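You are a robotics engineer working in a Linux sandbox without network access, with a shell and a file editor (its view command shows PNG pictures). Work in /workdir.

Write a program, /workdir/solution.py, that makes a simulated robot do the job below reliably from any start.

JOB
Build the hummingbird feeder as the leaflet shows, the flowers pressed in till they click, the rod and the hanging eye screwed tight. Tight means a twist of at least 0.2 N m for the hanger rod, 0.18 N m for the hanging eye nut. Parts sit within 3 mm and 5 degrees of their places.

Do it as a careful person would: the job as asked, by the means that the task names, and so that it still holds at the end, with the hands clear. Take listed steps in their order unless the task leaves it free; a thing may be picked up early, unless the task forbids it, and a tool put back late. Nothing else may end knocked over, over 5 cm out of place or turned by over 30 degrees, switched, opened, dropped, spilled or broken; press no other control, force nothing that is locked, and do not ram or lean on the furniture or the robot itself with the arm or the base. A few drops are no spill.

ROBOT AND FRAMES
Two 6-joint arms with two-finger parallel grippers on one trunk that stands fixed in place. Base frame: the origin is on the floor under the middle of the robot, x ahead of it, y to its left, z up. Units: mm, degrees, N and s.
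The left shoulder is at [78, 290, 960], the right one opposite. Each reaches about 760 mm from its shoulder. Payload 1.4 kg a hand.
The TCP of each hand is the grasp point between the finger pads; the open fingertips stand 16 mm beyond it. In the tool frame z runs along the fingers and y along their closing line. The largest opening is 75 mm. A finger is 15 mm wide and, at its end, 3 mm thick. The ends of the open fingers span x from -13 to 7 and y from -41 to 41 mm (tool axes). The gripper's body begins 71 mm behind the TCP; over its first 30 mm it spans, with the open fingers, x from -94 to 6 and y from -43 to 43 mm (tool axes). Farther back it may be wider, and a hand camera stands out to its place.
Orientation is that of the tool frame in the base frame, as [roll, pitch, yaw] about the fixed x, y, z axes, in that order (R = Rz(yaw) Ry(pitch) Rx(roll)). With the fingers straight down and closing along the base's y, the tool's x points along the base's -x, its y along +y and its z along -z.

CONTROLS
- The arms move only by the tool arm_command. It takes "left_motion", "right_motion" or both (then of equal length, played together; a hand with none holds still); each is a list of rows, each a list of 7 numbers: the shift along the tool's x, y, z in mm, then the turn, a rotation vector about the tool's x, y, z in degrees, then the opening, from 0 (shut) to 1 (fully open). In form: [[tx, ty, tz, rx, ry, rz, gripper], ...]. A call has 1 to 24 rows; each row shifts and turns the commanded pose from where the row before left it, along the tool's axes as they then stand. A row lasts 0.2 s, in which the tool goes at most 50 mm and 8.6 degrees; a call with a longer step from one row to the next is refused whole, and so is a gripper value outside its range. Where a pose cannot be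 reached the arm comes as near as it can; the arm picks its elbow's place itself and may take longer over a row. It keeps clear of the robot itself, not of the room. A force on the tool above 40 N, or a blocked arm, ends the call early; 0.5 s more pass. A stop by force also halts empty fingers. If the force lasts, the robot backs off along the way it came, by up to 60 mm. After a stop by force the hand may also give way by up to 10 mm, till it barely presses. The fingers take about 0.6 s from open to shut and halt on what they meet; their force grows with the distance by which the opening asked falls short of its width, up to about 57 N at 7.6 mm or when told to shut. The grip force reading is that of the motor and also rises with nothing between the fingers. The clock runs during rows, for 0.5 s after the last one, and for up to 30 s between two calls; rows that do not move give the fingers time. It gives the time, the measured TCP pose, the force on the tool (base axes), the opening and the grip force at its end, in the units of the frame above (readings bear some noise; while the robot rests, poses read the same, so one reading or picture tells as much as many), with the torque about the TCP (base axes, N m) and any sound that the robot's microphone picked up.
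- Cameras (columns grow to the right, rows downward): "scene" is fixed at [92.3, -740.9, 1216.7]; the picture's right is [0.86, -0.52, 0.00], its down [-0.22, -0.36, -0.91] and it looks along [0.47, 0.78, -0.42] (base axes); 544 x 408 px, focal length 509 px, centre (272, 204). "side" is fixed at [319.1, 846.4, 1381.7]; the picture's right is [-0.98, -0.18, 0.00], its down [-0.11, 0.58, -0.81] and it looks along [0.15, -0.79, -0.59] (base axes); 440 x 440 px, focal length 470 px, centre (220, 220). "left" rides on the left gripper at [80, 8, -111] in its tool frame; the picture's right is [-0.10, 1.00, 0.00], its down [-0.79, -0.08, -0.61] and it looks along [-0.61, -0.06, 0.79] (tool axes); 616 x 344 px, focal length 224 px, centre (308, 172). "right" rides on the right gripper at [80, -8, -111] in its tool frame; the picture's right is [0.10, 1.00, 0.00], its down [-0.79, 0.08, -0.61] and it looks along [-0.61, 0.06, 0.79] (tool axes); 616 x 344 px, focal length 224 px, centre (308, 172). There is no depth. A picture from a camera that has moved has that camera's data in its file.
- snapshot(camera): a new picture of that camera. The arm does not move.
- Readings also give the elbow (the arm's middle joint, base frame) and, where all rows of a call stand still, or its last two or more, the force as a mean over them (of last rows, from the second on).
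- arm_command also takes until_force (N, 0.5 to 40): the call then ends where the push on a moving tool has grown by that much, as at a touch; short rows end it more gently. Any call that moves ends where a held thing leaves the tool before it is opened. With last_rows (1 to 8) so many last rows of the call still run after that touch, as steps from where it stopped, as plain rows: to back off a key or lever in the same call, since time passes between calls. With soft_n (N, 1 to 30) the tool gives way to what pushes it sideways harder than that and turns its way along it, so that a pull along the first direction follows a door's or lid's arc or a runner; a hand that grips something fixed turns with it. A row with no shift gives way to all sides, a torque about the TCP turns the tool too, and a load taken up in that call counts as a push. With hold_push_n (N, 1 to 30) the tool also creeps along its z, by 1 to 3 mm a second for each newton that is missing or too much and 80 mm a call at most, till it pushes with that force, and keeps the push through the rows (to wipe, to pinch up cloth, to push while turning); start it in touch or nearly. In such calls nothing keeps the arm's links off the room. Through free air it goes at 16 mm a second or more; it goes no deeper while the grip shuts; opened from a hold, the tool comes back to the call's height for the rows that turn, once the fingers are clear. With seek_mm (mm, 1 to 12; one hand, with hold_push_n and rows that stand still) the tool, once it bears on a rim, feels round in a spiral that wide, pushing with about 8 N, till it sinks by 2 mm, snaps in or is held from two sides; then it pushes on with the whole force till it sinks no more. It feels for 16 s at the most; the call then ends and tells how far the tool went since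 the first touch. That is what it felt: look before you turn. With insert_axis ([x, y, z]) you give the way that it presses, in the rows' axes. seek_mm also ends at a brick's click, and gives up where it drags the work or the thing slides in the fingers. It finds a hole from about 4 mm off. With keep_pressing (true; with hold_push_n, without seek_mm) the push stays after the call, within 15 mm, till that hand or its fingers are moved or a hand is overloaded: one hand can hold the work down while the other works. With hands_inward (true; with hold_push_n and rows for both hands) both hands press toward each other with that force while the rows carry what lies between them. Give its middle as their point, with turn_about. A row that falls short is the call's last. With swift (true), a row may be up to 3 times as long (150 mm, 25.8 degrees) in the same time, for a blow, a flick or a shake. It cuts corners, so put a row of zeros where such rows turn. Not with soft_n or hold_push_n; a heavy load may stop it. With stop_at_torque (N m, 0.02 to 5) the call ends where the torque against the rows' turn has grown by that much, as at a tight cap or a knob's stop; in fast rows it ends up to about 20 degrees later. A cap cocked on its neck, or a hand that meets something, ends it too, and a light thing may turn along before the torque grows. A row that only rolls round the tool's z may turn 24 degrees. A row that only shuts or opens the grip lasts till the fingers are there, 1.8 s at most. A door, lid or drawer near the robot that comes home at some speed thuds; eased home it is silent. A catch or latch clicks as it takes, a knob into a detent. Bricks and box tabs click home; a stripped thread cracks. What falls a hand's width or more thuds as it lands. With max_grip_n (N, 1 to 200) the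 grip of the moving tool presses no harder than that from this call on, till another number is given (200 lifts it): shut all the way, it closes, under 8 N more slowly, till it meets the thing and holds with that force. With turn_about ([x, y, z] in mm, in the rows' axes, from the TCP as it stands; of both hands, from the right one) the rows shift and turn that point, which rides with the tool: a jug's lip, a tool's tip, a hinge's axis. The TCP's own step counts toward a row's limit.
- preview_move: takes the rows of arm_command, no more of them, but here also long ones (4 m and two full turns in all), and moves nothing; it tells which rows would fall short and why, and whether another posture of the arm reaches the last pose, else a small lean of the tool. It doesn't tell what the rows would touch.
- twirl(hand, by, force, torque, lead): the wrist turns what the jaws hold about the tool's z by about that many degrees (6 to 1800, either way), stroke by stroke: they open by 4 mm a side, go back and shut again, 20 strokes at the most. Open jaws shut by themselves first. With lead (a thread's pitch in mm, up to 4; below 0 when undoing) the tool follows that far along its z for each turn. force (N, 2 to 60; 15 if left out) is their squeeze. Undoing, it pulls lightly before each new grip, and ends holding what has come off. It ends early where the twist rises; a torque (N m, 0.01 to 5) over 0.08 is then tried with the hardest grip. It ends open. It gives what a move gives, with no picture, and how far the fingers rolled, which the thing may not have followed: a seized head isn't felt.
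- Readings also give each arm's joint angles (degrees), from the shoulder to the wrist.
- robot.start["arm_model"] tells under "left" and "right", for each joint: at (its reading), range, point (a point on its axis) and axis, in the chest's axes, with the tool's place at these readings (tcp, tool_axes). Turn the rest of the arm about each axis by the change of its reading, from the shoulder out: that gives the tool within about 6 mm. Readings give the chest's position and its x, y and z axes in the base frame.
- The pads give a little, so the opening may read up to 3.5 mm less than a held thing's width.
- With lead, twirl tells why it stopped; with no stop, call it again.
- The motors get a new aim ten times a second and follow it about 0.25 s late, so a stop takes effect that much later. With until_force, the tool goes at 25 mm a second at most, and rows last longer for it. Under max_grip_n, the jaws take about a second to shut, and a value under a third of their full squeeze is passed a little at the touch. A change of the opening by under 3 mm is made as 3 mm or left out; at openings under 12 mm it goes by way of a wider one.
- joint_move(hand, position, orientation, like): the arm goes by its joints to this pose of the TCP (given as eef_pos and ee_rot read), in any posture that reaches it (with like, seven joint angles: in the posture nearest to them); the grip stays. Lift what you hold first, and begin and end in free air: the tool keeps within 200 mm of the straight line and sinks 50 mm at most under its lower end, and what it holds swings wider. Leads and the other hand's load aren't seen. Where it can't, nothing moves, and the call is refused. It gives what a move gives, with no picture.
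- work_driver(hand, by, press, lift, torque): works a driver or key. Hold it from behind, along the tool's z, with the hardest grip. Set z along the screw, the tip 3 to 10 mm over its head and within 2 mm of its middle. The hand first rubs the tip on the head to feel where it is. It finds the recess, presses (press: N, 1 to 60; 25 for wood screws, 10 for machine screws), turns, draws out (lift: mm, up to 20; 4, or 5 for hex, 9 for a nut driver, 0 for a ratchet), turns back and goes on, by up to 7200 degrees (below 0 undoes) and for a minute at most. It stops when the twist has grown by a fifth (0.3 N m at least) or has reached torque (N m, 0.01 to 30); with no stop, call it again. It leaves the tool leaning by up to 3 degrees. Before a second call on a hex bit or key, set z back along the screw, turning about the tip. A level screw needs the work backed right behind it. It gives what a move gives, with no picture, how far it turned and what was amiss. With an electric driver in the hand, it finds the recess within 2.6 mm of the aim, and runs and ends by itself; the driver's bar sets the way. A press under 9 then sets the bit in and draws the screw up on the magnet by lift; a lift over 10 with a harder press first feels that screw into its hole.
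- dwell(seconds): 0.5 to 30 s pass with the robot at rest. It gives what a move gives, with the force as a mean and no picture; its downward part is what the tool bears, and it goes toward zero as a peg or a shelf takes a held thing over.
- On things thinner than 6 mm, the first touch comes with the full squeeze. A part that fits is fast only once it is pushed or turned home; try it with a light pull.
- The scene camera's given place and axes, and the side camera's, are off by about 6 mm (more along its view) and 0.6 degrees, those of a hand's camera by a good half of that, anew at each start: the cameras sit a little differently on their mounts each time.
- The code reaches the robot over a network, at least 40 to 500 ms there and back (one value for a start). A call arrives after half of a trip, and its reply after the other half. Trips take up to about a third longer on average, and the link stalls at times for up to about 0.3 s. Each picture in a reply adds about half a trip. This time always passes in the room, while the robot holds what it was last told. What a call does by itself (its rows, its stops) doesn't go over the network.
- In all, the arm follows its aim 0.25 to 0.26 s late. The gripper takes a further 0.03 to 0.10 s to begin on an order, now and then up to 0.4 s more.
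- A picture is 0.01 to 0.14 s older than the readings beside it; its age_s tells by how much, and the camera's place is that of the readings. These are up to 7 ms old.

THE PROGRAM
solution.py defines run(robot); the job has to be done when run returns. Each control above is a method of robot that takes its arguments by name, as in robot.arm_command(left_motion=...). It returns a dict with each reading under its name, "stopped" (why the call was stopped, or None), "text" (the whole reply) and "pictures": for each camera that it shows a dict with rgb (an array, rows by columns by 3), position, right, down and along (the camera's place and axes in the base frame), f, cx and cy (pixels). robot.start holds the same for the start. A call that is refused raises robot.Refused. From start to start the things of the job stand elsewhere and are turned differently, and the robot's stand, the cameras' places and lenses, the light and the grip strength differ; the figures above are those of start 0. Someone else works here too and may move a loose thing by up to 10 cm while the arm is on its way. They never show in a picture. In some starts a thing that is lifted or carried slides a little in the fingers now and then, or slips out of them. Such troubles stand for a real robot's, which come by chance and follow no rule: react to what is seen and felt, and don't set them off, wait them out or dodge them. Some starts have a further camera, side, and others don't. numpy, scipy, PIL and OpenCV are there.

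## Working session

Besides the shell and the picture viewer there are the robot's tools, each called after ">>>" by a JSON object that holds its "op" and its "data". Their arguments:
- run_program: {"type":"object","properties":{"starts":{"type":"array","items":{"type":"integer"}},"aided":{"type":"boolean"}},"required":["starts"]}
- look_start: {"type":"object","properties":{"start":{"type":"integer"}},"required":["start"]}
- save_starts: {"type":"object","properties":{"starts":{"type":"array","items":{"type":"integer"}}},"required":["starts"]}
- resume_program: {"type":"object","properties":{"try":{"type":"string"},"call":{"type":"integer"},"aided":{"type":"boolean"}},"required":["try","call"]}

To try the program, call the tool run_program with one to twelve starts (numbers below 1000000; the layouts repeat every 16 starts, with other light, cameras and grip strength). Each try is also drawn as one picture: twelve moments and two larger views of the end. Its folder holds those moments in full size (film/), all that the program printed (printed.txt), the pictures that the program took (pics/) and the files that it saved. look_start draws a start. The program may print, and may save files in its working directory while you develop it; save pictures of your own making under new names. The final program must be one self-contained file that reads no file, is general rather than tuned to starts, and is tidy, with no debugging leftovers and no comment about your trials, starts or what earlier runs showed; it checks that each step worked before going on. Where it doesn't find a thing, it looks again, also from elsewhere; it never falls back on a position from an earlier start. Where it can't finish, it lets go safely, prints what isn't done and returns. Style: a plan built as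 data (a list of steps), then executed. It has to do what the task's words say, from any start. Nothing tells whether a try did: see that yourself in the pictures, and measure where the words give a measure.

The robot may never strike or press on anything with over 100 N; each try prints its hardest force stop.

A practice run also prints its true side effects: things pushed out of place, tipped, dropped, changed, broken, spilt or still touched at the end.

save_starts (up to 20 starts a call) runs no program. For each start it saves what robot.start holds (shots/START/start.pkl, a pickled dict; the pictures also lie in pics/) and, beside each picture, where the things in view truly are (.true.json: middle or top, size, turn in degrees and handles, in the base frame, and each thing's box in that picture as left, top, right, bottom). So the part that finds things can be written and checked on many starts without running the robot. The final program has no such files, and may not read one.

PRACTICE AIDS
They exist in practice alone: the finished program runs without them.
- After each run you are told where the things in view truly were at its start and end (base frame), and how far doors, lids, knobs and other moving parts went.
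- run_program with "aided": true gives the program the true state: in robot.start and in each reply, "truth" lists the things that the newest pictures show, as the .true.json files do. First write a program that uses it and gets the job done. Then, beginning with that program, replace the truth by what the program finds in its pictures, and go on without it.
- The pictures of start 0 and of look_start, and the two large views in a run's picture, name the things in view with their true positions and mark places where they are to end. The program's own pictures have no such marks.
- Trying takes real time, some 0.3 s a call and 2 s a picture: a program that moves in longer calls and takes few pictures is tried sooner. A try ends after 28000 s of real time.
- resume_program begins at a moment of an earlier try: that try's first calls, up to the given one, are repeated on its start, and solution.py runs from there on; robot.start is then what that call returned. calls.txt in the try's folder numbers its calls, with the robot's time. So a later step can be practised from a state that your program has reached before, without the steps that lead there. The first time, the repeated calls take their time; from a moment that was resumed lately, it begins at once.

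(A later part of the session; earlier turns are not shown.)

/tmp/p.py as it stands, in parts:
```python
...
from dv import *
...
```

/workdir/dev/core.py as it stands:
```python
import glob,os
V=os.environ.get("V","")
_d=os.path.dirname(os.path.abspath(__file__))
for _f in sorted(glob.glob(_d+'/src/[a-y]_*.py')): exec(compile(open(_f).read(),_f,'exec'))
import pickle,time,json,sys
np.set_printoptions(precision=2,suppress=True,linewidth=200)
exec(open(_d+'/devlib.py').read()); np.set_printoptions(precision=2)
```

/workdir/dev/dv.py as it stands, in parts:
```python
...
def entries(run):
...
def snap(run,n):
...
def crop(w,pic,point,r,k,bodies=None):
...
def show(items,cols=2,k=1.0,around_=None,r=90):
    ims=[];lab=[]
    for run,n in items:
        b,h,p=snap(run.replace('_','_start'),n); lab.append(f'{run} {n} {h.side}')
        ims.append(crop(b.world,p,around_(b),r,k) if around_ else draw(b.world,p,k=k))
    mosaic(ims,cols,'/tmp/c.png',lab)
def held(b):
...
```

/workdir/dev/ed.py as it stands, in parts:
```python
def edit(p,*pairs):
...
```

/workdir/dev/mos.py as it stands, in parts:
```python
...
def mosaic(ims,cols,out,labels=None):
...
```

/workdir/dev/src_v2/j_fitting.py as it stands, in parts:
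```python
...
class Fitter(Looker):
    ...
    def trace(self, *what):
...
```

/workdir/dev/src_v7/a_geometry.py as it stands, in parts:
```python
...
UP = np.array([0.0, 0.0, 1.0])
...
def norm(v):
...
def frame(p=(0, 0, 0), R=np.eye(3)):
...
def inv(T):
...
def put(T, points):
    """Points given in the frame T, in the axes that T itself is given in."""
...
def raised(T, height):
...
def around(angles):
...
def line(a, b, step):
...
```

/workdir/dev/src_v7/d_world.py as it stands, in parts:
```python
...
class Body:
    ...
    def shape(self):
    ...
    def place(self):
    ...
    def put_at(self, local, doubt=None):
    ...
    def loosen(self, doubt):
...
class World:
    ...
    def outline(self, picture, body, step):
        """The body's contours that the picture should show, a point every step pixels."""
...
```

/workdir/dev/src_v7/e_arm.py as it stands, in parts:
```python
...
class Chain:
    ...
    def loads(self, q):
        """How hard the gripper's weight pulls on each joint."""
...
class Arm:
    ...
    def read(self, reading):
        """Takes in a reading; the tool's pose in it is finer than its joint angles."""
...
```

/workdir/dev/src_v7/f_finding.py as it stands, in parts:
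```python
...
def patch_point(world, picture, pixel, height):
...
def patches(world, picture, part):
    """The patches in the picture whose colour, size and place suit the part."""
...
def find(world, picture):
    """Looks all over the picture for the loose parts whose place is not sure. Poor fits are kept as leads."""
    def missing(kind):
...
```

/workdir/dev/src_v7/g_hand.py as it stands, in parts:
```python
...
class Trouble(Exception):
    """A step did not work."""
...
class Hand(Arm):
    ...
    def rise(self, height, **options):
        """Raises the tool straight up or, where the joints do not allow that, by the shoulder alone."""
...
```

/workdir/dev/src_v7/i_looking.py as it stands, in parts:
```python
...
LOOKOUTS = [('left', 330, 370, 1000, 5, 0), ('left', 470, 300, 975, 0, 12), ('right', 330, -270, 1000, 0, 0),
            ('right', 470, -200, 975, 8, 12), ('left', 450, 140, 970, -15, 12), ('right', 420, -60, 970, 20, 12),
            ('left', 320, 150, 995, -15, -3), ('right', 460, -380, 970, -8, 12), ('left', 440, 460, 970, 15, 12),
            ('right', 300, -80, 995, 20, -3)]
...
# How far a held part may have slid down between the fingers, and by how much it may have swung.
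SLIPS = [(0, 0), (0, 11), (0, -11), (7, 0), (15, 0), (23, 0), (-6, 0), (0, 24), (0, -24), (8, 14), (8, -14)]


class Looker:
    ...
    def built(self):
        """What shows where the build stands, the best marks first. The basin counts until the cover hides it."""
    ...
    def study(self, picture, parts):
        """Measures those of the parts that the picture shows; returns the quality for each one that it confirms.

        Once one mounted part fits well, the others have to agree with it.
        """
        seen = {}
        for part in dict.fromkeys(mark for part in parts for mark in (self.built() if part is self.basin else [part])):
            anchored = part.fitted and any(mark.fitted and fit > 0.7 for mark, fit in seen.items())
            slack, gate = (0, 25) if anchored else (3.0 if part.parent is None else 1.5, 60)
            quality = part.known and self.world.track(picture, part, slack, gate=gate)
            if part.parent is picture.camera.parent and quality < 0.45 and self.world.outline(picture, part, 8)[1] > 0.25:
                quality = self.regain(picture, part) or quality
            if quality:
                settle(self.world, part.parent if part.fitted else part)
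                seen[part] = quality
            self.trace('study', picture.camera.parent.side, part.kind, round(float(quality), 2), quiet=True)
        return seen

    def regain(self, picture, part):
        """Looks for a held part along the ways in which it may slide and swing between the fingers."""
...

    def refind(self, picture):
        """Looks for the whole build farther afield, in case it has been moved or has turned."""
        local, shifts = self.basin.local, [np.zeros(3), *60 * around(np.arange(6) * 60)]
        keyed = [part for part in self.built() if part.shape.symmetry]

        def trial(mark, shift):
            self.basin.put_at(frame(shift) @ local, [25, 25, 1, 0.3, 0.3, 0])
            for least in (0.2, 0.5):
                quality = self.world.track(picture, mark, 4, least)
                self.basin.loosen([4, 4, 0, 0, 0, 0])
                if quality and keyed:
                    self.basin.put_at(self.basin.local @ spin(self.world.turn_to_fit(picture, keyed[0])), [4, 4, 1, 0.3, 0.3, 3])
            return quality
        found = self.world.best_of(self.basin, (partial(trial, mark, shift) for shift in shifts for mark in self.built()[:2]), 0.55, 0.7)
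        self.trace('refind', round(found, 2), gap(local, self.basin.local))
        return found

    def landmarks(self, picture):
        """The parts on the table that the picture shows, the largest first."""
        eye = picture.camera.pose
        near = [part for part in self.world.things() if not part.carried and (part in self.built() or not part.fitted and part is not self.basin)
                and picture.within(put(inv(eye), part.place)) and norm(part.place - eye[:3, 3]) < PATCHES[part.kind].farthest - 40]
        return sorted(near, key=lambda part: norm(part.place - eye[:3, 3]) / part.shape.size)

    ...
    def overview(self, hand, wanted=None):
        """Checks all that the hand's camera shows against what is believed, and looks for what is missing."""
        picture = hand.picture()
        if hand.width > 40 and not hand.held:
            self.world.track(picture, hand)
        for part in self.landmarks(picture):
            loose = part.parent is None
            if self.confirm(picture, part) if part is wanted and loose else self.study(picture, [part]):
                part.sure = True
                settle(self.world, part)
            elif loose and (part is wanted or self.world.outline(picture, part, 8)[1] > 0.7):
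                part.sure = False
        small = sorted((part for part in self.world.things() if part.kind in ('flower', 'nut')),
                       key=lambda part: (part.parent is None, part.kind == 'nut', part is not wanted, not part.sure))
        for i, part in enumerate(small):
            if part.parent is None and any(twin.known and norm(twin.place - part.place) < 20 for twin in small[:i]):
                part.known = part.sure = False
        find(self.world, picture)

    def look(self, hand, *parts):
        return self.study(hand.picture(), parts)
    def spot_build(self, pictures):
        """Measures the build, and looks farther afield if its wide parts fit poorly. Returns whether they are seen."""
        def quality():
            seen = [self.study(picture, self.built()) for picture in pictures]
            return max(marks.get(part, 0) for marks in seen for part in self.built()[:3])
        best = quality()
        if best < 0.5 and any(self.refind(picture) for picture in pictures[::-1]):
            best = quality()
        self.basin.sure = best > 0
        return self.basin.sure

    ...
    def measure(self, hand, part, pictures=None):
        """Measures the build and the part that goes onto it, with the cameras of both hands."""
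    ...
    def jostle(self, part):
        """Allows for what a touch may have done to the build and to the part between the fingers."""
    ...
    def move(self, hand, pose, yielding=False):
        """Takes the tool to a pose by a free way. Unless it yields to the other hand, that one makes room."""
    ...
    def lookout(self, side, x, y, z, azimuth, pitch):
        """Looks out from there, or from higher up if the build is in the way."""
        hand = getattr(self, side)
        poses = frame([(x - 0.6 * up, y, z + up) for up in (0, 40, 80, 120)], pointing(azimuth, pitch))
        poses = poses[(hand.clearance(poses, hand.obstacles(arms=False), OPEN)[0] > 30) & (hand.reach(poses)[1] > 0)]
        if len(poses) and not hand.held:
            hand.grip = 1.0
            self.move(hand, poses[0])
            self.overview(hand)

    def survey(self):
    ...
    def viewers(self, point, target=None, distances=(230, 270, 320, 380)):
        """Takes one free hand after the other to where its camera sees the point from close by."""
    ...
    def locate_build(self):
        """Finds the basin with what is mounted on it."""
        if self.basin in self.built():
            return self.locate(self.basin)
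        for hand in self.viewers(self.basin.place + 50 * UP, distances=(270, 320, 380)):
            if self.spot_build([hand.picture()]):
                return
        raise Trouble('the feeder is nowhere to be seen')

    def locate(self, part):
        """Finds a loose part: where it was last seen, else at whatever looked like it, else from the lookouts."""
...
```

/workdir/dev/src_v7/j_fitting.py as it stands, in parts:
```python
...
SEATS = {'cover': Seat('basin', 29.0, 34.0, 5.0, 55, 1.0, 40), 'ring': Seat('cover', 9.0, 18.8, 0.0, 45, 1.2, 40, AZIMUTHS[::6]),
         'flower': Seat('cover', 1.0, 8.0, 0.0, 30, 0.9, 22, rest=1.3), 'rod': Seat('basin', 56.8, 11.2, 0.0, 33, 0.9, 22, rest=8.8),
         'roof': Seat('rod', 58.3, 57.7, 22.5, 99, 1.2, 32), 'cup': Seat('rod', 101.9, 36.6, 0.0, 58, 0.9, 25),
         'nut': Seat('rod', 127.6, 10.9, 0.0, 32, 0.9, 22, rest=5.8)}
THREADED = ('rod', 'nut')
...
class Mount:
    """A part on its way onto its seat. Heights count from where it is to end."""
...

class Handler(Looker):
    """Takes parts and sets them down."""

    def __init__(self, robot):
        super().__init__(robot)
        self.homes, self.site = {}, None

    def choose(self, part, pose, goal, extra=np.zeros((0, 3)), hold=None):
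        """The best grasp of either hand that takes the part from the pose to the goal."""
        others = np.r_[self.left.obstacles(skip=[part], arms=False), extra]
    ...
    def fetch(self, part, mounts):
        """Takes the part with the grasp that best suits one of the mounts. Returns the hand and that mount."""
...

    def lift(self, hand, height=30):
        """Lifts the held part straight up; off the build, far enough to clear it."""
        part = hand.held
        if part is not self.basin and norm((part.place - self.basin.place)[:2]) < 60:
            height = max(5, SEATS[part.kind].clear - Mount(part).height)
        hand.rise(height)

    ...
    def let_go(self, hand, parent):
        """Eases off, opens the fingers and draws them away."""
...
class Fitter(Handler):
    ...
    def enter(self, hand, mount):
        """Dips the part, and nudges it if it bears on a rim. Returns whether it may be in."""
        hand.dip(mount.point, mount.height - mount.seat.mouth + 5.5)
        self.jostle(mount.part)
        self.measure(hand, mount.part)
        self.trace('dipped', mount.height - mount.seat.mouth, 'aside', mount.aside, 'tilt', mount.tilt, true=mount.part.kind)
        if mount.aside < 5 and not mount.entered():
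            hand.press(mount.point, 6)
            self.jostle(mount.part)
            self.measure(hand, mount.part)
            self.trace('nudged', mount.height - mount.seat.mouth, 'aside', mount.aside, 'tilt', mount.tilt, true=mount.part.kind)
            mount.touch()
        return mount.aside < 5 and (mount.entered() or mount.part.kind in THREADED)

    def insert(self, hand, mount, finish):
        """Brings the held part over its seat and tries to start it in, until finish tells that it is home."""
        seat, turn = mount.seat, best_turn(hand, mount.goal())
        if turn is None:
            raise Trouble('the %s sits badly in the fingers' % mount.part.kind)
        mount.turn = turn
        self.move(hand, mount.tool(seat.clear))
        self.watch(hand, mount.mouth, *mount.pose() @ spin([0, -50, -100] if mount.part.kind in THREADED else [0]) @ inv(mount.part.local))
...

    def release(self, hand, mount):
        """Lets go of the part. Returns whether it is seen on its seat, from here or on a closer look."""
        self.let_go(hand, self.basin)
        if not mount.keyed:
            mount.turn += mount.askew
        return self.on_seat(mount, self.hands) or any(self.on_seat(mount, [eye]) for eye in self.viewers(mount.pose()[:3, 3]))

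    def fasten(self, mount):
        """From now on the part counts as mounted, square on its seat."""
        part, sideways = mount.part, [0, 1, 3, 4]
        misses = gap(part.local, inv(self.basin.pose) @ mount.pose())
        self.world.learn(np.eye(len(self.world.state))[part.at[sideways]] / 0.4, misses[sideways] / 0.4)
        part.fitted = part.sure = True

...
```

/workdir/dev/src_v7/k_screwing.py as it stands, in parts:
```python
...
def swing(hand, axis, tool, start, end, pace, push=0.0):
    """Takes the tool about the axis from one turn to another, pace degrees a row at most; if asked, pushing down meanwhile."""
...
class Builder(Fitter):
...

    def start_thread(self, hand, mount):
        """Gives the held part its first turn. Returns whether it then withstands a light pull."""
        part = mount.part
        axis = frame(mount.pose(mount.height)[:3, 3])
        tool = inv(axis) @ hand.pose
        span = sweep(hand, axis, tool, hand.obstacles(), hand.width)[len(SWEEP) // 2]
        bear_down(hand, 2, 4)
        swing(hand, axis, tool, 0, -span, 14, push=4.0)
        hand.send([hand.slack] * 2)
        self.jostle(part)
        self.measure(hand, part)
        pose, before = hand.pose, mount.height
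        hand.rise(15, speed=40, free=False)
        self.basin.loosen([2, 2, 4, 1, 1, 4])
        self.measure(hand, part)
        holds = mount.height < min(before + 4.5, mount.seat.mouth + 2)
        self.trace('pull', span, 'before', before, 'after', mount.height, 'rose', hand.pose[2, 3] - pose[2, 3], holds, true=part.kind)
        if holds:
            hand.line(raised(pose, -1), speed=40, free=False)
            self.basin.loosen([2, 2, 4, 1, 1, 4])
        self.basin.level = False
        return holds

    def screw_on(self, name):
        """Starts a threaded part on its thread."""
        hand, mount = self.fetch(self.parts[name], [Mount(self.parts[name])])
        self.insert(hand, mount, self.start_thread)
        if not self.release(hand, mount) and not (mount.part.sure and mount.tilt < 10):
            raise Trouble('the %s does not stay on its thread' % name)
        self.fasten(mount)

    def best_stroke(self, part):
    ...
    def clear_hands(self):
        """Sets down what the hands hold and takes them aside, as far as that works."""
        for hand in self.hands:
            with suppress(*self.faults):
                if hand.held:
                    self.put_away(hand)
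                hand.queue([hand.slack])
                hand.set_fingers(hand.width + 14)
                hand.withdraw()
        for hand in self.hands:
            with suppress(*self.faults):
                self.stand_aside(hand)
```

```bash
cd /workdir/dev; time python3 /tmp/p.py 2>&1 | cut -c1-220; Q=1 ./lg 022_316 325 372 200
```

```text
1_start200 rod rise 6.2 h 8.5 [0.84, 0.76] | 90.0 before 8.12 after 8.56 rose 6.47 True
1_start200 nut rise 0.9 h 6.9 [0.65, 0.71] | 90.0 before 6.7 after 6.88 rose 1.24 True
1_start201 rod rise 11.5 h 9.3 [0.71, 0.85] | 75.0 before 9.24 after 9.27 rose 11.44 True
1_start201 nut rise 4.5 h 6.2 [0.69, 0.9] | 105.0 before 6.53 after 6.4 rose 4.14 True
1_start202 rod rise 12.6 h 8.1 [0.89, 0.83] | 105.0 before 8.86 after 8.15 rose 11.87 True
1_start202 nut rise 1.3 h 6.9 [0.74, 0.83] | 82.5 before 6.95 after 6.88 rose 1.18 True
1_start203 rod rise 11.9 h 8.7 [0.65, 0.89] | 112.5 before 8.06 after 8.7 rose 12.27 True
1_start203 nut rise 3.7 h 7.2 [0.57, 0.91] | 90.0 before 6.99 after 7.16 rose 3.7 True
1_start204 rod rise 11.6 h 8.5 [0.7, 0.84] | 105.0 before 7.91 after 8.55 rose 12.16 True
1_start204 nut rise -0.1 h 23.3 [0.7, 0.68] | 90.0 before 10.64 after 23.27 rose 12.63 False
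1_start204 nut rise -0.5 h 23.4 [0.73, 0.83] | 90.0 before 9.97 after 23.29 rose 12.74 False
1_start204 nut rise -0.2 h 22.4 [0.73, 0.69] | 97.5 before 9.97 after 22.34 rose 11.98 False
1_start204 nut rise 0.5 h 23.2 [0.71, 0.58] | 97.5 before 10.15 after 23.59 rose 13.53 False
1_start204 nut rise 0.1 h 19.9 [0.73, 0.65] | 97.5 before 9.91 after 19.83 rose 9.9 False
1_start204 nut rise -0.1 h 27.0 [0.79, 0.8] | 97.5 before 9.73 after 26.88 rose 16.98 False
1_start204 nut rise 4.9 h 7.9 [0.66, 0.56] | 105.0 before 6.69 after 7.96 rose 5.28 True
1_start205 rod rise 10.9 h 7.5 [0.64, 0.7] | 105.0 before 7.34 after 7.5 rose 10.95 True
1_start205 nut rise 4.8 h 6.7 [0.63, 0.71] | 105.0 before 6.58 after 6.69 rose 4.89 True
1_start206 rod rise 7.4 h 7.4 [0.68, 0.69] | 105.0 before 7.12 after 7.33 rose 7.34 True
1_start206 nut rise 3.5 h 6.3 [0.67, 0.92] | 75.0 before 6.32 after 6.39 rose 3.55 True
1_start207 rod rise 14.5 h 7.4 [0.69, 0.78] | 112.5 before 7.13 after 7.24 rose 14.4 True
1_start207 nut rise 1.9 h 7.0 [0.68, 0.87] | 75.0 before 6.74 after 7.0 rose 2.02 True
1_start208 rod rise 10.7 h 8.3 [0.74, 0.72] | 112.5 before 8.25 after 8.31 rose 10.87 True
1_start208 nut rise 5.6 h 7.1 [0.54, 0.57] | 120.0 before 6.37 after 7.06 rose 6.03 True
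1_start209 rod rise 12.0 h 8.1 [0.71, 0.72] | 112.5 before 8.52 after 8.0 rose 11.56 True
1_start209 nut rise 2.8 h 6.6 [0.73, 0.59] | 97.5 before 6.39 after 6.65 rose 3.14 True

1_start211 rod rise 9.7 h 8.2 [0.66, 0.64] | 112.5 before 8.12 after 8.19 rose 9.94 True
1_start211 nut rise 12.4 h 9.0 [0.74, 0.45] | 120.0 before 7.3 after 8.33 rose 12.5 True
2_start304 rod rise 10.7 h 8.4 [0.78, 0.84] | 112.5 before 8.14 after 8.36 rose 10.71 True
2_start304 nut rise 4.2 h 6.7 [0.59, 0.61] | 105.0 before 6.65 after 6.72 rose 4.25 True
2_start305 rod rise 8.3 h 8.2 [0.71, 0.75] | 112.5 before 7.87 after 8.18 rose 8.65 True
2_start305 nut rise 1.3 h 7.4 [0.68, 0.73] | 97.5 before 7.02 after 7.36 rose 1.54 True
2_start306 rod rise 12.6 h 8.0 [0.78, 0.82] | 112.5 before 8.3 after 8.0 rose 12.36 True
2_start306 nut rise 3.3 h 6.8 [0.64, 0.71] | 97.5 before 6.89 after 6.8 rose 3.2 True
2_start307 rod rise 7.5 h 8.3 [0.66, 0.84] | 112.5 before 8.02 after 8.27 rose 7.82 True
2_start307 nut rise 10.0 h 6.9 [0.54, 0.68] | 97.5 before 7.12 after 6.88 rose 9.96 True
2_start308 rod rise 12.9 h 7.9 [0.77, 0.81] | 112.5 before 8.07 after 7.92 rose 12.77 True
2_start308 nut rise 2.6 h 7.0 [0.78, 0.84] | 112.5 before 6.97 after 7.05 rose 2.68 True
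2_start312 rod rise 7.1 h 8.2 [0.93, 0.88] | 97.5 before 8.16 after 8.16 rose 6.78 True
2_start312 nut rise 1.1 h 7.9 [0.82, 0.73] | 97.5 before 7.69 after 7.89 rose 1.36 True
2_start313 rod rise 8.9 h 9.2 [0.86, 0.8] | 112.5 before 8.8 after 9.25 rose 9.27 True
2_start313 nut rise 3.6 h 6.3 [0.71, 0.59] | 127.5 before 6.97 after 6.35 rose 3.22 True
2_start314 rod rise 9.9 h 7.6 [0.68, 0.84] | 105.0 before 7.56 after 7.6 rose 9.8 True
2_start314 nut rise 1.6 h 7.3 [0.59, 0.69] | 112.5 before 7.49 after 7.33 rose 1.52 True
2_start316 rod rise 9.7 h 12.7 [('regain', 'rod', np.float64(0.63)), 0.63, 0.57] | 105.0 before 7.95 after 12.75 rose 9.93 False
2_start317 rod rise 7.2 h 8.8 [0.78, 0.79] | 105.0 before 7.91 after 8.79 rose 7.89 True
2_start317 nut rise 11.2 h 7.3 [0.67, 0.81] | 97.5 before 7.18 after 7.32 rose 11.35 True
2_start324 rod rise 14.3 h 7.8 [0.57, 0.77] | 112.5 before 7.91 after 7.8 rose 14.26 True
2_start324 nut rise 1.5 h 7.4 [0.69, 0.54] | 105.0 before 7.27 after 7.45 rose 1.57 True
2_start328 rod rise 9.1 h 8.0 [0.9, 0.82] | 90.0 before 7.89 after 8.01 rose 9.15 True
2_start328 nut rise 0.4 h 6.4 [0.62, 0.76] | 82.5 before 6.04 after 6.41 rose 0.96 True
325 . move right [364.1,55.1,891.8] 53.0 spare 55.0 0
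328 . study left ring 0.93
328 . study left cover 0.87
328 . study right ring 0.71
328 . study right cover 0.4
328 . study left rod 0.73
328 . study right rod 0.65
331 . study left ring 0.92
331 . study left cover 0.85
331 . study right ring 0.7
331 . study right cover 0.4
331 . study left rod 0.76
331 . study right rod 0.71
331 aim 5.5 [-0.7,1.2,0.4] tilt 0.34
332 . trim [0.0,0.0,0.0,0.19,0.0,-1.02] [-0.01,0.1,0.15,0.24,-0.02,-0.8]
334 . study left ring 0.92
334 . study left cover 0.88
334 . study right ring 0.71
334 . study right cover 0.41
334 . study left rod 0.72
334 . study right rod 0.68
334 aim 4.31 [0.7,-0.0,-0.2] tilt 0.78
337 . study left ring 0.91
337 . study left cover 0.89
337 . study right ring 0.7
337 . study right cover 0.4
337 . study left rod 0.64
337 . study right rod 0.71
337 dipped -3.07 aside 0.67 tilt 0.04
341 . study left ring 0.94
341 . study left cover 0.85
341 . study right ring 0.73
341 . study right cover 0.4
341 . study left rod 0.47
341 . study right rod 0.67
344 . study left ring 0.92
344 . study left cover 0.87
344 . study right ring 0.7
344 . study right cover 0.43
344 regain rod 0.63 [-27.4,0.3,-5.9,-1.0,-12.7,0.0]
344 . study left rod 0.63
344 . study right rod 0.57
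344 pull 105.0 before 7.95 after 12.75 rose 9.93 False
345 TROUBLE Could not start the hanger rod on its thread: the left arm does not reach. 
346 . move left [443.6,509.4,878.6] 9.19 spare 1.42 0
347 . move right [250.0,-380.0,990.0] 0.0 spare 55.0 0
348 move left [443.6,509.4,878.6] 9.19 spare 2.0 1
349 move left [443.6,509.4,878.6] 9.19 spare 2.0 2
351 . move left [250.0,420.0,990.0] 0.0 spare 2.0 0
352 . move right [250.0,-380.0,990.0] 0.0 spare 55.0 0
353 . move right [412.5,125.9,932.0] 35.0 spare 55.0 0
355 . study right ring 0.0
355 . study right cover 0.0
355 refind 0.0 [0.0,0.0,0.0,0.0,0.0,0.0]
355 TROUBLE Could not start the hanger rod on its thread: the feeder is nowhere to be seen. 
356 . move left [443.6,509.4,878.6] 9.19 spare 2.0 0
357 . move right [250.0,-380.0,990.0] 0.0 spare 55.0 0
358 move left [443.6,509.4,878.6] 9.19 spare 0.49 1
359 move left [443.6,509.4,878.6] 9.19 spare 0.59 2
361 . move left [250.0,420.0,990.0] 0.0 spare 2.0 0
362 move left [250.0,420.0,990.0] 0.0 spare 38.28 1
363 . move right [250.0,-380.0,990.0] 0.0 spare 55.0 0
364 . move right [412.5,125.9,932.0] 35.0 spare 55.0 0
366 . study right ring 0.0
366 . study right cover 0.0
366 refind 0.0 [0.0,0.0,0.0,0.0,0.0,0.0]
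366 TROUBLE Could not start the hanger rod on its thread: the feeder is nowhere to be seen. 
367 . move left [443.6,509.4,878.6] 9.19 spare 2.0 0
369 regain rod 0.66 [7.1,0.2,11.8,1.2,-5.9,0.3]
369 . study left rod 0.66
369 . study left ring 0.0
real	0m11.567s
user	0m16.986s
sys	0m2.542s
```

```bash
cd /workdir/dev; cat > /tmp/r.py <<'E'
import sys; sys.path.insert(0,'/workdir/dev')
from dv import *
ims=[];lab=[]
for n in (343,344):
    b,h,p=snap('022_start316',n); part=b.left.held
    b.study(p,b.built())
    P=put(part.pose,part.shape.middle); r=110*p.f/put(inv(p.camera.pose),P)[2]
    ims.append(crop(b.world,p,P,r,250/r).resize((500,500))); lab.append(f'{n} {h.side} before')
    print(n,h.side,b.study(p,[part]).values())
    ims.append(crop(b.world,p,P,r,250/r).resize((500,500))); lab.append(f'{n} {h.side} after')
mosaic(ims,2,'/tmp/c.png',lab)
E
rm -f /tmp/c.png; python3 /tmp/r.py; grep -h regain ../runs/0{19,20,21,22}_*/log.txt | cut -c1-100
```

```text
343 left dict_values([np.float64(0.6824032083671647)])
344 right dict_values([np.float64(0.7516495927565612)])
[120 186]     regain flower 0.0 0.0 [0.0, 0.0, 0.0, 0.0, 0.0, 0.0]
[324 485]     regain rod 0.43 0.0 [0.0, 0.0, 0.0, -0.0, 0.0, -0.0]
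[332 480]     regain rod 0.45 0.0 [0.0, 0.0, 0.0, 0.0, 0.0, 0.0]
[493 770]     regain nut 0.38 0.0 [0.0, 0.0, 0.0, 0.0, 0.0, 0.0]
[408 637]     regain roof 0.0 0.61 [6.2, -0.3, -8.5, 0.6, 14.9, -1.2]
[217 332]     regain flower 0.0 0.0 [0.0, 0.0, 0.0, -0.0, 0.0, -0.0]
[221 340]     regain flower 0.41 0.0 [0.0, 0.0, 0.0, 0.0, -0.0, 0.0]
[224 344]     regain flower 0.42 0.0 [0.0, 0.0, 0.0, 0.0, 0.0, -0.0]
[227 347]     regain flower 0.4 0.67 [-3.5, 0.0, 5.6, -0.8, 0.9, 1.4]
[170 260]     regain rod 0.0 0.76 [7.2, 0.1, 12.9, 0.2, -3.0, -0.0]
[160 272]     regain flower 0.0 [0.0, 0.0, 0.0, 0.0, 0.0, 0.0]
[131 188]     regain flower 0.9 [4.0, 0.2, 1.9, -1.0, 14.7, -0.5]
[107 202]     regain flower 0.0 [0.0, 0.0, 0.0, 0.0, 0.0, 0.0]
[24 48]     regain cover 0.79 [-0.3, -0.0, 1.5, -0.0, -0.3, 0.9]
[344 672]     regain rod 0.63 [-27.4, 0.3, -5.9, -1.0, -12.7, 0.0]
[369 738]     regain rod 0.66 [7.1, 0.2, 11.8, 1.2, -5.9, 0.3]
```

View /tmp/c.png

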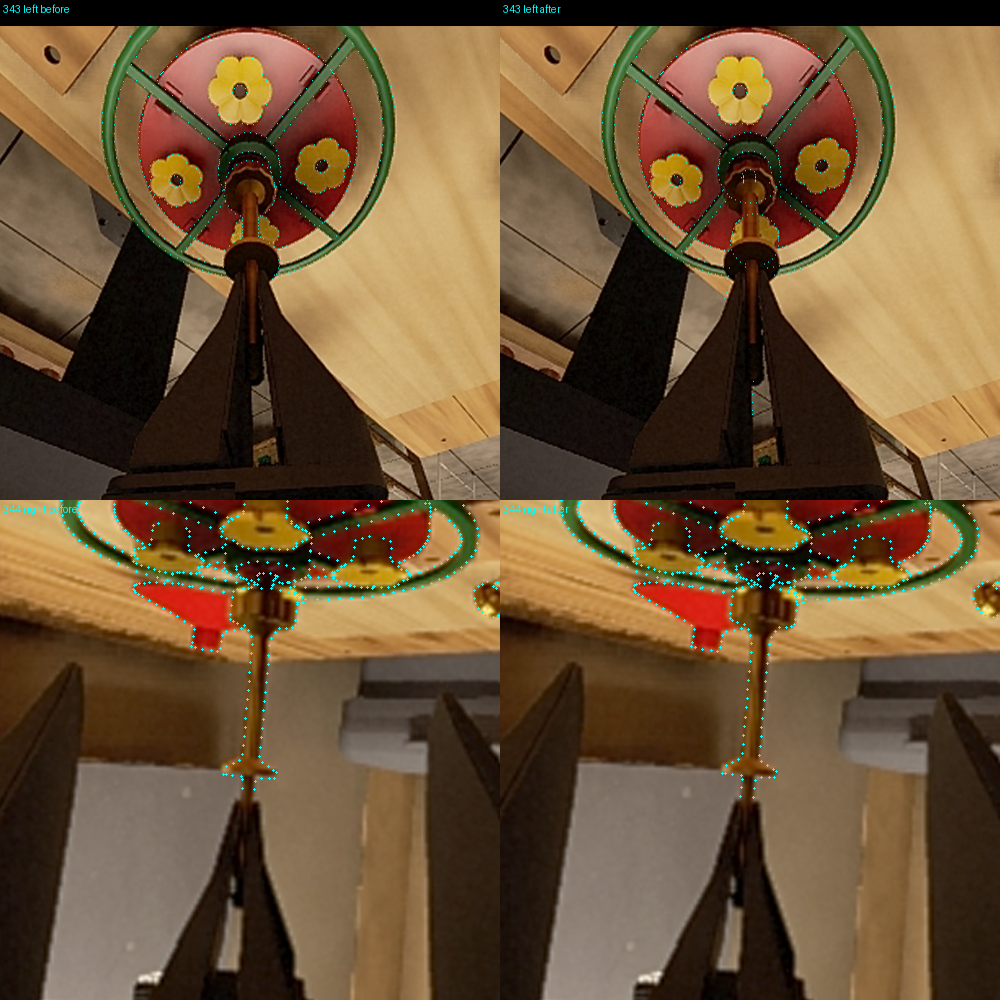

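```bash
cd /workdir/dev; cat > /tmp/q.py <<'E'
import sys,re,os; sys.path.insert(0,'/workdir/dev')
os.environ['OMP_NUM_THREADS']=os.environ['OPENBLAS_NUM_THREADS']='1'
from dv import *
from multiprocessing import Pool
import collections
def one(run):
    txt=open(f'/workdir/runs/{run}/log.txt').read()
    N={int(m[1]) for m in re.finditer(r'\[(\d+) \d+\] +pull (.*)',txt)}; out=[]
    for e in entries(run):
        if e[0]=='snapshot' and e[1]+1 in N and e[4]:
            b=loads(e[4]); out.append(round(float(b.basin.place[2]-b.world.board),1))
    Q=collections.defaultdict(dict)
    for m in re.finditer(r'\[(\d+) \d+\] +\. study (\w+) (\w+) ([\d.]+)',txt): Q[int(m[1])][m[3]]=max(Q[int(m[1])].get(m[3],0),float(m[4]))
    low=[(n,q) for n,q in Q.items() if 'rod' in q and 'ring' in q and 'cover' in q and max(q.get(k,0) for k in('ring','cover','roof'))<0.5]
    return run,out,low
for o in Pool(2).map(one,sorted(os.path.basename(r) for r in glob.glob('/workdir/runs/02[12]_*')),1): print(*o)
E
python3 /tmp/q.py | cut -c1-330; cat src/c_pictures.py | sed -n 60,168p
```

```text
021_start200 [-0.0, -0.3] []
021_start201 [-0.1, -0.3] []
021_start202 [-0.1, -0.1] []
021_start203 [-0.1, -0.3] []
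021_start204 [-0.0, -0.3, -0.1, -0.2, -0.1, 0.0, 0.1, -0.6] []
021_start205 [0.1, -0.2] []
021_start206 [-0.3, -0.2] []
021_start207 [0.2, -0.0] []
021_start208 [0.0, -0.3] []
021_start209 [0.1, -0.3] []
021_start210 [] []
021_start211 [0.0, -0.5] []
022_start304 [-0.0, -0.0] []
022_start305 [0.2, 0.1] []
022_start306 [0.1, -0.1] []
022_start307 [-0.1, 0.0] []
022_start308 [-0.0, -0.0] []
022_start312 [0.2, -0.9] [(361, {'ring': 0, 'cover': 0, 'rod': 0.63})]
022_start313 [-0.2, -0.1] []
022_start314 [-0.1, 0.0] []
022_start316 [0.0] []
022_start317 [0.0, -0.1] []
022_start324 [-0.1, -0.1] []
022_start328 [0.0, 0.1] []
        brighter = np.log((outside.sum(-1) + 40) / (inside.sum(-1) + 40))
        return ramp(brighter, 0.1, 0.6) if look == 'dark' else ramp(-brighter, 0.03, 0.25)
    contrast = ramp(norm(inside - outside) / np.sqrt(np.minimum(inside.sum(-1) + outside.sum(-1) + 60, 500) / 500), 8, 45)
    if look == 'any':
        return 0.7 * contrast
    if look == 'brass':
        shines = ramp(outside[..., 0], 75, 50) * ramp(inside[..., 0] - outside[..., 0], 6, 20) * ramp(inside[..., 1] - inside[..., 2], 6, 14)
        dull = (0.35 + 0.65 * np.maximum(brassy(inside, outside), shines)) * (1 - 0.8 * brassy(outside, inside))
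        return np.sqrt(contrast) * np.maximum(dull, gleaming(inside, outside))
    lean = leaning(look, inside)
    step = np.maximum(ramp(lean - leaning(look, outside), 0.25, 1), 0.35 * contrast * ramp(lean - leaning(look, outside), -0.4, 0))
    return np.maximum(colour_match(look, inside) - colour_match(look, outside), step * ramp(lean - LEAST_LEANING[look], 0, 0.6))


Outline = namedtuple('Outline', 'points tangents outward looks')


def whole_outline(contours, eye, spacing):
    """Points on the contours as the eye sees them, spacing (radians) apart."""
    found = [(*contour(eye, spacing * norm(eye)), look) for look, contour in contours]
    return Outline(*(np.concatenate([piece[i] for piece in found]) for i in range(3)),
                   np.concatenate([np.full(len(piece[0]), piece[3]) for piece in found]))


class Picture:
    """One picture of a hand's camera. Points are given in the camera's axes."""

    def __init__(self, camera, data):
        self.camera, self.rgb, self.f = camera, data['rgb'].astype(np.float32), data['f']
        self.centre, self.size = np.array([data['cx'], data['cy']]) - 0.5, np.array(self.rgb.shape[1::-1])

    @cached_property
    def smooth(self):
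        return cv2.GaussianBlur(self.rgb, (0, 0), 0.7)

    @cached_property
    def ground(self):
        return cv2.medianBlur(self.smooth.astype(np.uint8), 61).astype(np.float32)

    def pixel(self, points):
        return self.centre + self.f * points[..., :2] / np.maximum(points[..., 2:], 1)

    def ray(self, pixel):
        return unit(np.append((pixel - self.centre) / self.f, 1))

    def within(self, points, border=4):
        pixel = self.pixel(points)
        return (points[..., 2] > 20) & ((pixel > border) & (pixel < self.size - 1 - border)).all(-1)

    def sample(self, pixel, exact=False):
        image, how = (self.rgb, cv2.INTER_CUBIC) if exact else (self.smooth, cv2.INTER_LINEAR)
        return np.maximum(cv2.remap(image, pixel.astype(np.float32), None, how, borderMode=cv2.BORDER_REPLICATE), 0)

    def normals(self, C, outline):
        points = put(C, outline.points)
        pixel = self.pixel(points)
        along, out = (self.pixel(points + 0.1 * way @ C[:3, :3].T) - pixel for way in (outline.tangents, outline.outward))
        normal = unit(along[:, ::-1] * (-1, 1))
        return points, pixel, normal * np.sign((out * normal).sum(1))[:, None]

    def scores(self, C, outline, shifts, spread):
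        """How well the outline, at pose C and moved by each of the shifts, lies on edges."""
        points, _, normal = self.normals(C, outline)
        points = points + shifts[:, None]
        pixel, seen = self.pixel(points), self.within(points)
        inside, outside = self.sample(pixel - spread * normal), self.sample(pixel + spread * normal)
        total = sum((edge_match(look, inside[:, k], outside[:, k]) * seen[:, k]).sum(1)
                    for look in set(outline.looks) for k in [outline.looks == look])
        return total / np.maximum(seen.sum(1), 0.6 * len(normal))

    def edges(self, pixel, normal, looks, reach):
        """Along each normal, the offset of the best edge within reach (pixels), how good it is, and whether there is light to see it by."""
        offsets = np.arange(-reach - 2, reach + 2.1, 0.5)
        strip, beside = pixel[:, None] + offsets[:, None] * normal[:, None], 0.7 * normal[:, None, ::-1] * (-1, 1)
        rgb = (self.sample(strip + beside, True) + self.sample(strip - beside, True)) / 2
        slope = norm(rgb[:, 2:] - rgb[:, :-2])
        before, at, after = slope[:, 2:-4], slope[:, 3:-3], slope[:, 4:-2]
        match = np.zeros(at.shape)
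        for look in set(looks):
            k = looks == look
            match[k] = edge_match(look, rgb[k, 1:-7], rgb[k, 7:-1])
        match *= (at >= before) & (at > after)
        best = np.arange(len(at)), (match * at / (at + 20) * np.exp(-0.5 * (offsets[4:-4] / reach) ** 2)).argmax(1)
        a, b, c = before[best], at[best], after[best]
        offset = offsets[4:-4][best[1]] + np.clip(0.25 * (a - c) / np.minimum(a - 2 * b + c, -1e-6), -0.5, 0.5)
        return offset, match[best], ramp(rgb.sum(-1).max(1), 40, 120)

    def brass(self):
        return brassy(self.smooth, self.ground) * ramp(norm(self.smooth - self.ground), 25, 45) * (self.ground[..., 0] > 50)

    def blobs(self, colour):
        """Middle pixel and area of each patch of a colour, the largest first."""
        match = self.brass() if colour == 'brass' else colour_match(colour, self.smooth)
        on_wood = self.ground[..., 0] > 1.3 * self.ground[..., 2] + 15
        if colour == 'yellow':
            match = np.maximum(match, yellower(self.smooth, self.ground) * on_wood)
        if colour == 'green':
            match = np.maximum(match, ramp(leaning(colour, self.smooth), -0.3, 0.5) * ramp(self.smooth[..., 1] - self.smooth[..., 2], 1, 6) * on_wood)
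        mask = cv2.morphologyEx((match > 0.5).astype(np.uint8), cv2.MORPH_CLOSE, np.ones((3, 3)))
        _, _, stats, middles = cv2.connectedComponentsWithStats(mask)
        return [(middles[i], stats[i, 4]) for i in np.argsort(-stats[:, 4]) if i and stats[i, 4] > 12]

    def glints(self, radius):
        """The middles of brassy spots of that radius (pixels) whose brightness changes in all directions, the clearest first."""
        down, across = np.gradient(np.log(self.smooth.sum(-1) + 40))
        xx, xy, yy, brass = (cv2.GaussianBlur(x, (0, 0), radius) for x in (across ** 2, across * down, down ** 2, self.brass()))
        detail = np.sqrt(np.maximum((xx + yy) / 2 - np.hypot((xx - yy) / 2, xy), 0) * radius / 6) * ramp(brass, 0, 0.5)
        rows, columns = np.where((detail == cv2.dilate(detail, np.ones((3 * radius | 1,) * 2))) & (detail > 0.055))
        return np.c_[columns, rows][np.argsort(-detail[rows, columns])]
```

```bash
cd /workdir/dev; cat > /tmp/e.py <<'E'
import sys; sys.path.insert(0,'/workdir/dev')
from ed import edit
edit('i_looking.py',
("""(8, 14), (8, -14)]
""","""(8, 14), (8, -14)]
NEARBY = [np.zeros(3), *60 * around(np.arange(6) * 60)]
"""),
("""            if part.parent is picture.camera.parent and quality < 0.45 and self.world.outline(picture, part, 8)[1] > 0.25:
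                quality = self.regain(picture, part) or quality
""","""            may_slip = part.parent is picture.camera.parent and not in_thread(part)
            if may_slip and quality < 0.45 and self.world.outline(picture, part, 8)[1] > 0.25:
                quality = self.regain(picture, part) or quality
"""),
("""    def refind(self, picture):
        \"\"\"Looks for the whole build farther afield, in case it has been moved or has turned.\"\"\"
        local, shifts = self.basin.local, [np.zeros(3), *60 * around(np.arange(6) * 60)]
        keyed = [part for part in self.built() if part.shape.symmetry]
""","""    def refind(self, picture, shifts):
        \"\"\"Looks for the whole build about each of the shifts, in case it has been moved or has turned.\"\"\"
        local, keyed = self.basin.local, [part for part in self.built() if part.shape.symmetry]
"""),
("""    def landmarks(self, picture):
""","""    def sightings(self, picture):
        \"\"\"The shifts that would bring the build to where the picture shows something like its best mark.\"\"\"
        mark = self.built()[0]
        middle = put(mark.pose, mark.shape.middle)
        return [patch_point(self.world, picture, pixel, middle[2] - self.basin.place[2]) - middle for pixel, _ in patches(self.world, picture, mark)]

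    def landmarks(self, picture):
"""),
("""and looks for what is missing.\"\"\"""","""and looks for what is missing. Returns the picture.\"\"\""""),
("""        find(self.world, picture)
""","""        find(self.world, picture)
        return picture
"""),
("""for marks in seen for part in self.built()[:3])""","""for marks in seen for part in self.built() if part.shape.radius > 50)"""),
("""any(self.refind(picture) for""","""any(self.refind(picture, NEARBY) for"""),
("""or from higher up if the build is in the way.\"\"\"""","""or from higher up if the build is in the way. Returns the picture, if there is one.\"\"\""""),
("""            self.move(hand, poses[0])
            self.overview(hand)
""","""            self.move(hand, poses[0])
            return self.overview(hand)
"""),
("""        \"\"\"Finds the basin with what is mounted on it.\"\"\"
        if self.basin in self.built():
            return self.locate(self.basin)
        for hand in self.viewers(self.basin.place + 50 * UP, distances=(270, 320, 380)):
            if self.spot_build([hand.picture()]):
                return
""","""        \"\"\"Finds the basin with what is mounted on it: about where it was last seen, else from the lookouts.\"\"\"
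        if self.basin in self.built():
            return self.locate(self.basin)
        for lookout in [None] + LOOKOUTS:
            picture = lookout and self.lookout(*lookout)
            if not lookout or picture and self.refind(picture, [np.zeros(3)] + self.sightings(picture)):
                if any(self.spot_build([hand.picture()]) for hand in self.viewers(self.basin.place + 50 * UP, distances=(270, 320, 380))):
                    return
"""))
edit('j_fitting.py',
("""class Handler(Looker):
""","""def in_thread(part):
    \"\"\"Whether a part is believed to stick in its thread, where it cannot swing.\"\"\"
    return part.kind in THREADED and Mount(part).aside < 3 and Mount(part).height < SEATS[part.kind].mouth


class Handler(Looker):
"""),
("""    def lift(self, hand, height=30):
""","""    def over_build(self, part):
        return part is not self.basin and norm((part.place - self.basin.place)[:2]) < 60

    def lift(self, hand, height=30):
"""),
("""        if part is not self.basin and norm((part.place - self.basin.place)[:2]) < 60:
            height""","""        if self.over_build(part):
            height"""),
("""    def release(self, hand, mount):
        \"\"\"Lets go of the part. Returns whether it is seen on its seat, from here or on a closer look.\"\"\"
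        self.let_go(hand, self.basin)
        if not mount.keyed:
""","""    def check_seat(self, mount):
        \"\"\"Whether the part is seen on its seat, from here or on a closer look.\"\"\"
        if not mount.keyed:
"""),
("""    def fasten(self, mount):
""","""    def release(self, hand, mount):
        self.let_go(hand, self.basin)
        return self.check_seat(mount)

    def fasten(self, mount):
"""))
edit('k_screwing.py',
("""    def start_thread(self, hand, mount):
""","""    def pull(self, hand, mount):
        \"\"\"Lifts the held part a little, and lowers it again if its thread has caught. Returns whether it has.\"\"\"
        pose, before = hand.pose, mount.height
        hand.rise(15, speed=40, free=False)
        self.basin.loosen([2, 2, 4, 1, 1, 4])
        self.measure(hand, mount.part)
        rose, hangs = hand.pose[2, 3] - pose[2, 3], self.basin.place[2] - self.world.board
        caught = hangs > 4 or mount.height < min(before + 4.5, mount.seat.mouth + 2)
        self.trace('pull', 'before', before, 'after', mount.height, 'rose', rose, 'hangs', hangs, caught, true=mount.part.kind)
        if caught:
            hand.line(raised(pose, -1 - max(0, hangs - rose)), speed=40, free=False)
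            self.basin.put_at(raised(self.basin.local, -max(0, hangs)))
            self.basin.loosen([2, 2, 4, 1, 1, 4])
        self.basin.level = False
        return caught

    def start_thread(self, hand, mount):
"""),
("""        part = mount.part
        axis = frame(mount.pose(mount.height)[:3, 3])
""","""        axis = frame(mount.pose(mount.height)[:3, 3])
"""),
("""        self.jostle(part)
        self.measure(hand, part)
        pose, before = hand.pose, mount.height
        hand.rise(15, speed=40, free=False)
        self.basin.loosen([2, 2, 4, 1, 1, 4])
        self.measure(hand, part)
        holds = mount.height < min(before + 4.5, mount.seat.mouth + 2)
        self.trace('pull', span, 'before', before, 'after', mount.height, 'rose', hand.pose[2, 3] - pose[2, 3], holds, true=part.kind)
        if holds:
            hand.line(raised(pose, -1), speed=40, free=False)
            self.basin.loosen([2, 2, 4, 1, 1, 4])
        self.basin.level = False
        return holds

    def screw_on(self, name):
        \"\"\"Starts a threaded part on its thread.\"\"\"
        hand, mount = self.fetch(self.parts[name], [Mount(self.parts[name])])
        self.insert(hand, mount, self.start_thread)
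        if not self.release(hand, mount) and not (mount.part.sure and mount.tilt < 10):
            raise Trouble('the %s does not stay on its thread' % name)
        self.fasten(mount)
""","""        self.jostle(mount.part)
        self.measure(hand, mount.part)
        return self.pull(hand, mount)

    def stands_on_thread(self, mount):
        return mount.part.parent is self.basin and (self.check_seat(mount) or mount.part.sure and mount.tilt < 10)

    def screw_on(self, name):
        \"\"\"Starts a threaded part on its thread, unless an earlier attempt has left it there.\"\"\"
        mount = Mount(self.parts[name])
        if not self.stands_on_thread(mount):
            hand, mount = self.fetch(mount.part, [mount])
            self.insert(hand, mount, self.start_thread)
            self.let_go(hand, self.basin)
            if not self.stands_on_thread(mount):
                raise Trouble('the %s does not stay on its thread' % name)
        self.fasten(mount)
"""),
("""        \"\"\"Sets down what the hands hold and takes them aside, as far as that works.\"\"\"
        for hand in self.hands:
""","""        \"\"\"Sets down what the hands hold and takes them aside, as far as that works. What has caught its thread stays on it.\"\"\"
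        for hand in self.hands:
            with suppress(*self.faults):
                if hand.held and hand.held.kind in THREADED and self.over_build(hand.held) and self.pull(hand, Mount(hand.held)):
                    self.let_go(hand, self.basin)
"""))
E
cat ed.py; python3 /tmp/e.py; diff -r src_v7 src | head -20; grep -n "def raised" -A4 src/a_geometry.py
```

```text
def edit(p,*pairs):
    p='/workdir/dev/'+(p if '/' in p else 'src/'+p); s=open(p).read()
    for x in pairs:
        if len(x)==2:
            assert x[0] in s,x[0]; s=s.replace(*x)
        else:
            i=s.index(x[0]); j=s.index(x[1],i) if x[1] else len(s); s=s[:i]+x[2]+s[j:]
    open(p,'w').write(s)
diff -r src_v7/i_looking.py src/i_looking.py
13a14
> NEARBY = [np.zeros(3), *60 * around(np.arange(6) * 60)]
44c45,46
<             if part.parent is picture.camera.parent and quality < 0.45 and self.world.outline(picture, part, 8)[1] > 0.25:
---
>             may_slip = part.parent is picture.camera.parent and not in_thread(part)
>             if may_slip and quality < 0.45 and self.world.outline(picture, part, 8)[1] > 0.25:
63,66c65,67
<     def refind(self, picture):
<         """Looks for the whole build farther afield, in case it has been moved or has turned."""
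<         local, shifts = self.basin.local, [np.zeros(3), *60 * around(np.arange(6) * 60)]
<         keyed = [part for part in self.built() if part.shape.symmetry]
---
>     def refind(self, picture, shifts):
>         """Looks for the whole build about each of the shifts, in case it has been moved or has turned."""
>         local, keyed = self.basin.local, [part for part in self.built() if part.shape.symmetry]
79a81,86
>     def sightings(self, picture):
>         """The shifts that would bring the build to where the picture shows something like its best mark."""
79:def raised(T, height):
80-    return frame(np.multiply.outer(height, UP)) @ T
81-
82-
83-def lever(arm):
```

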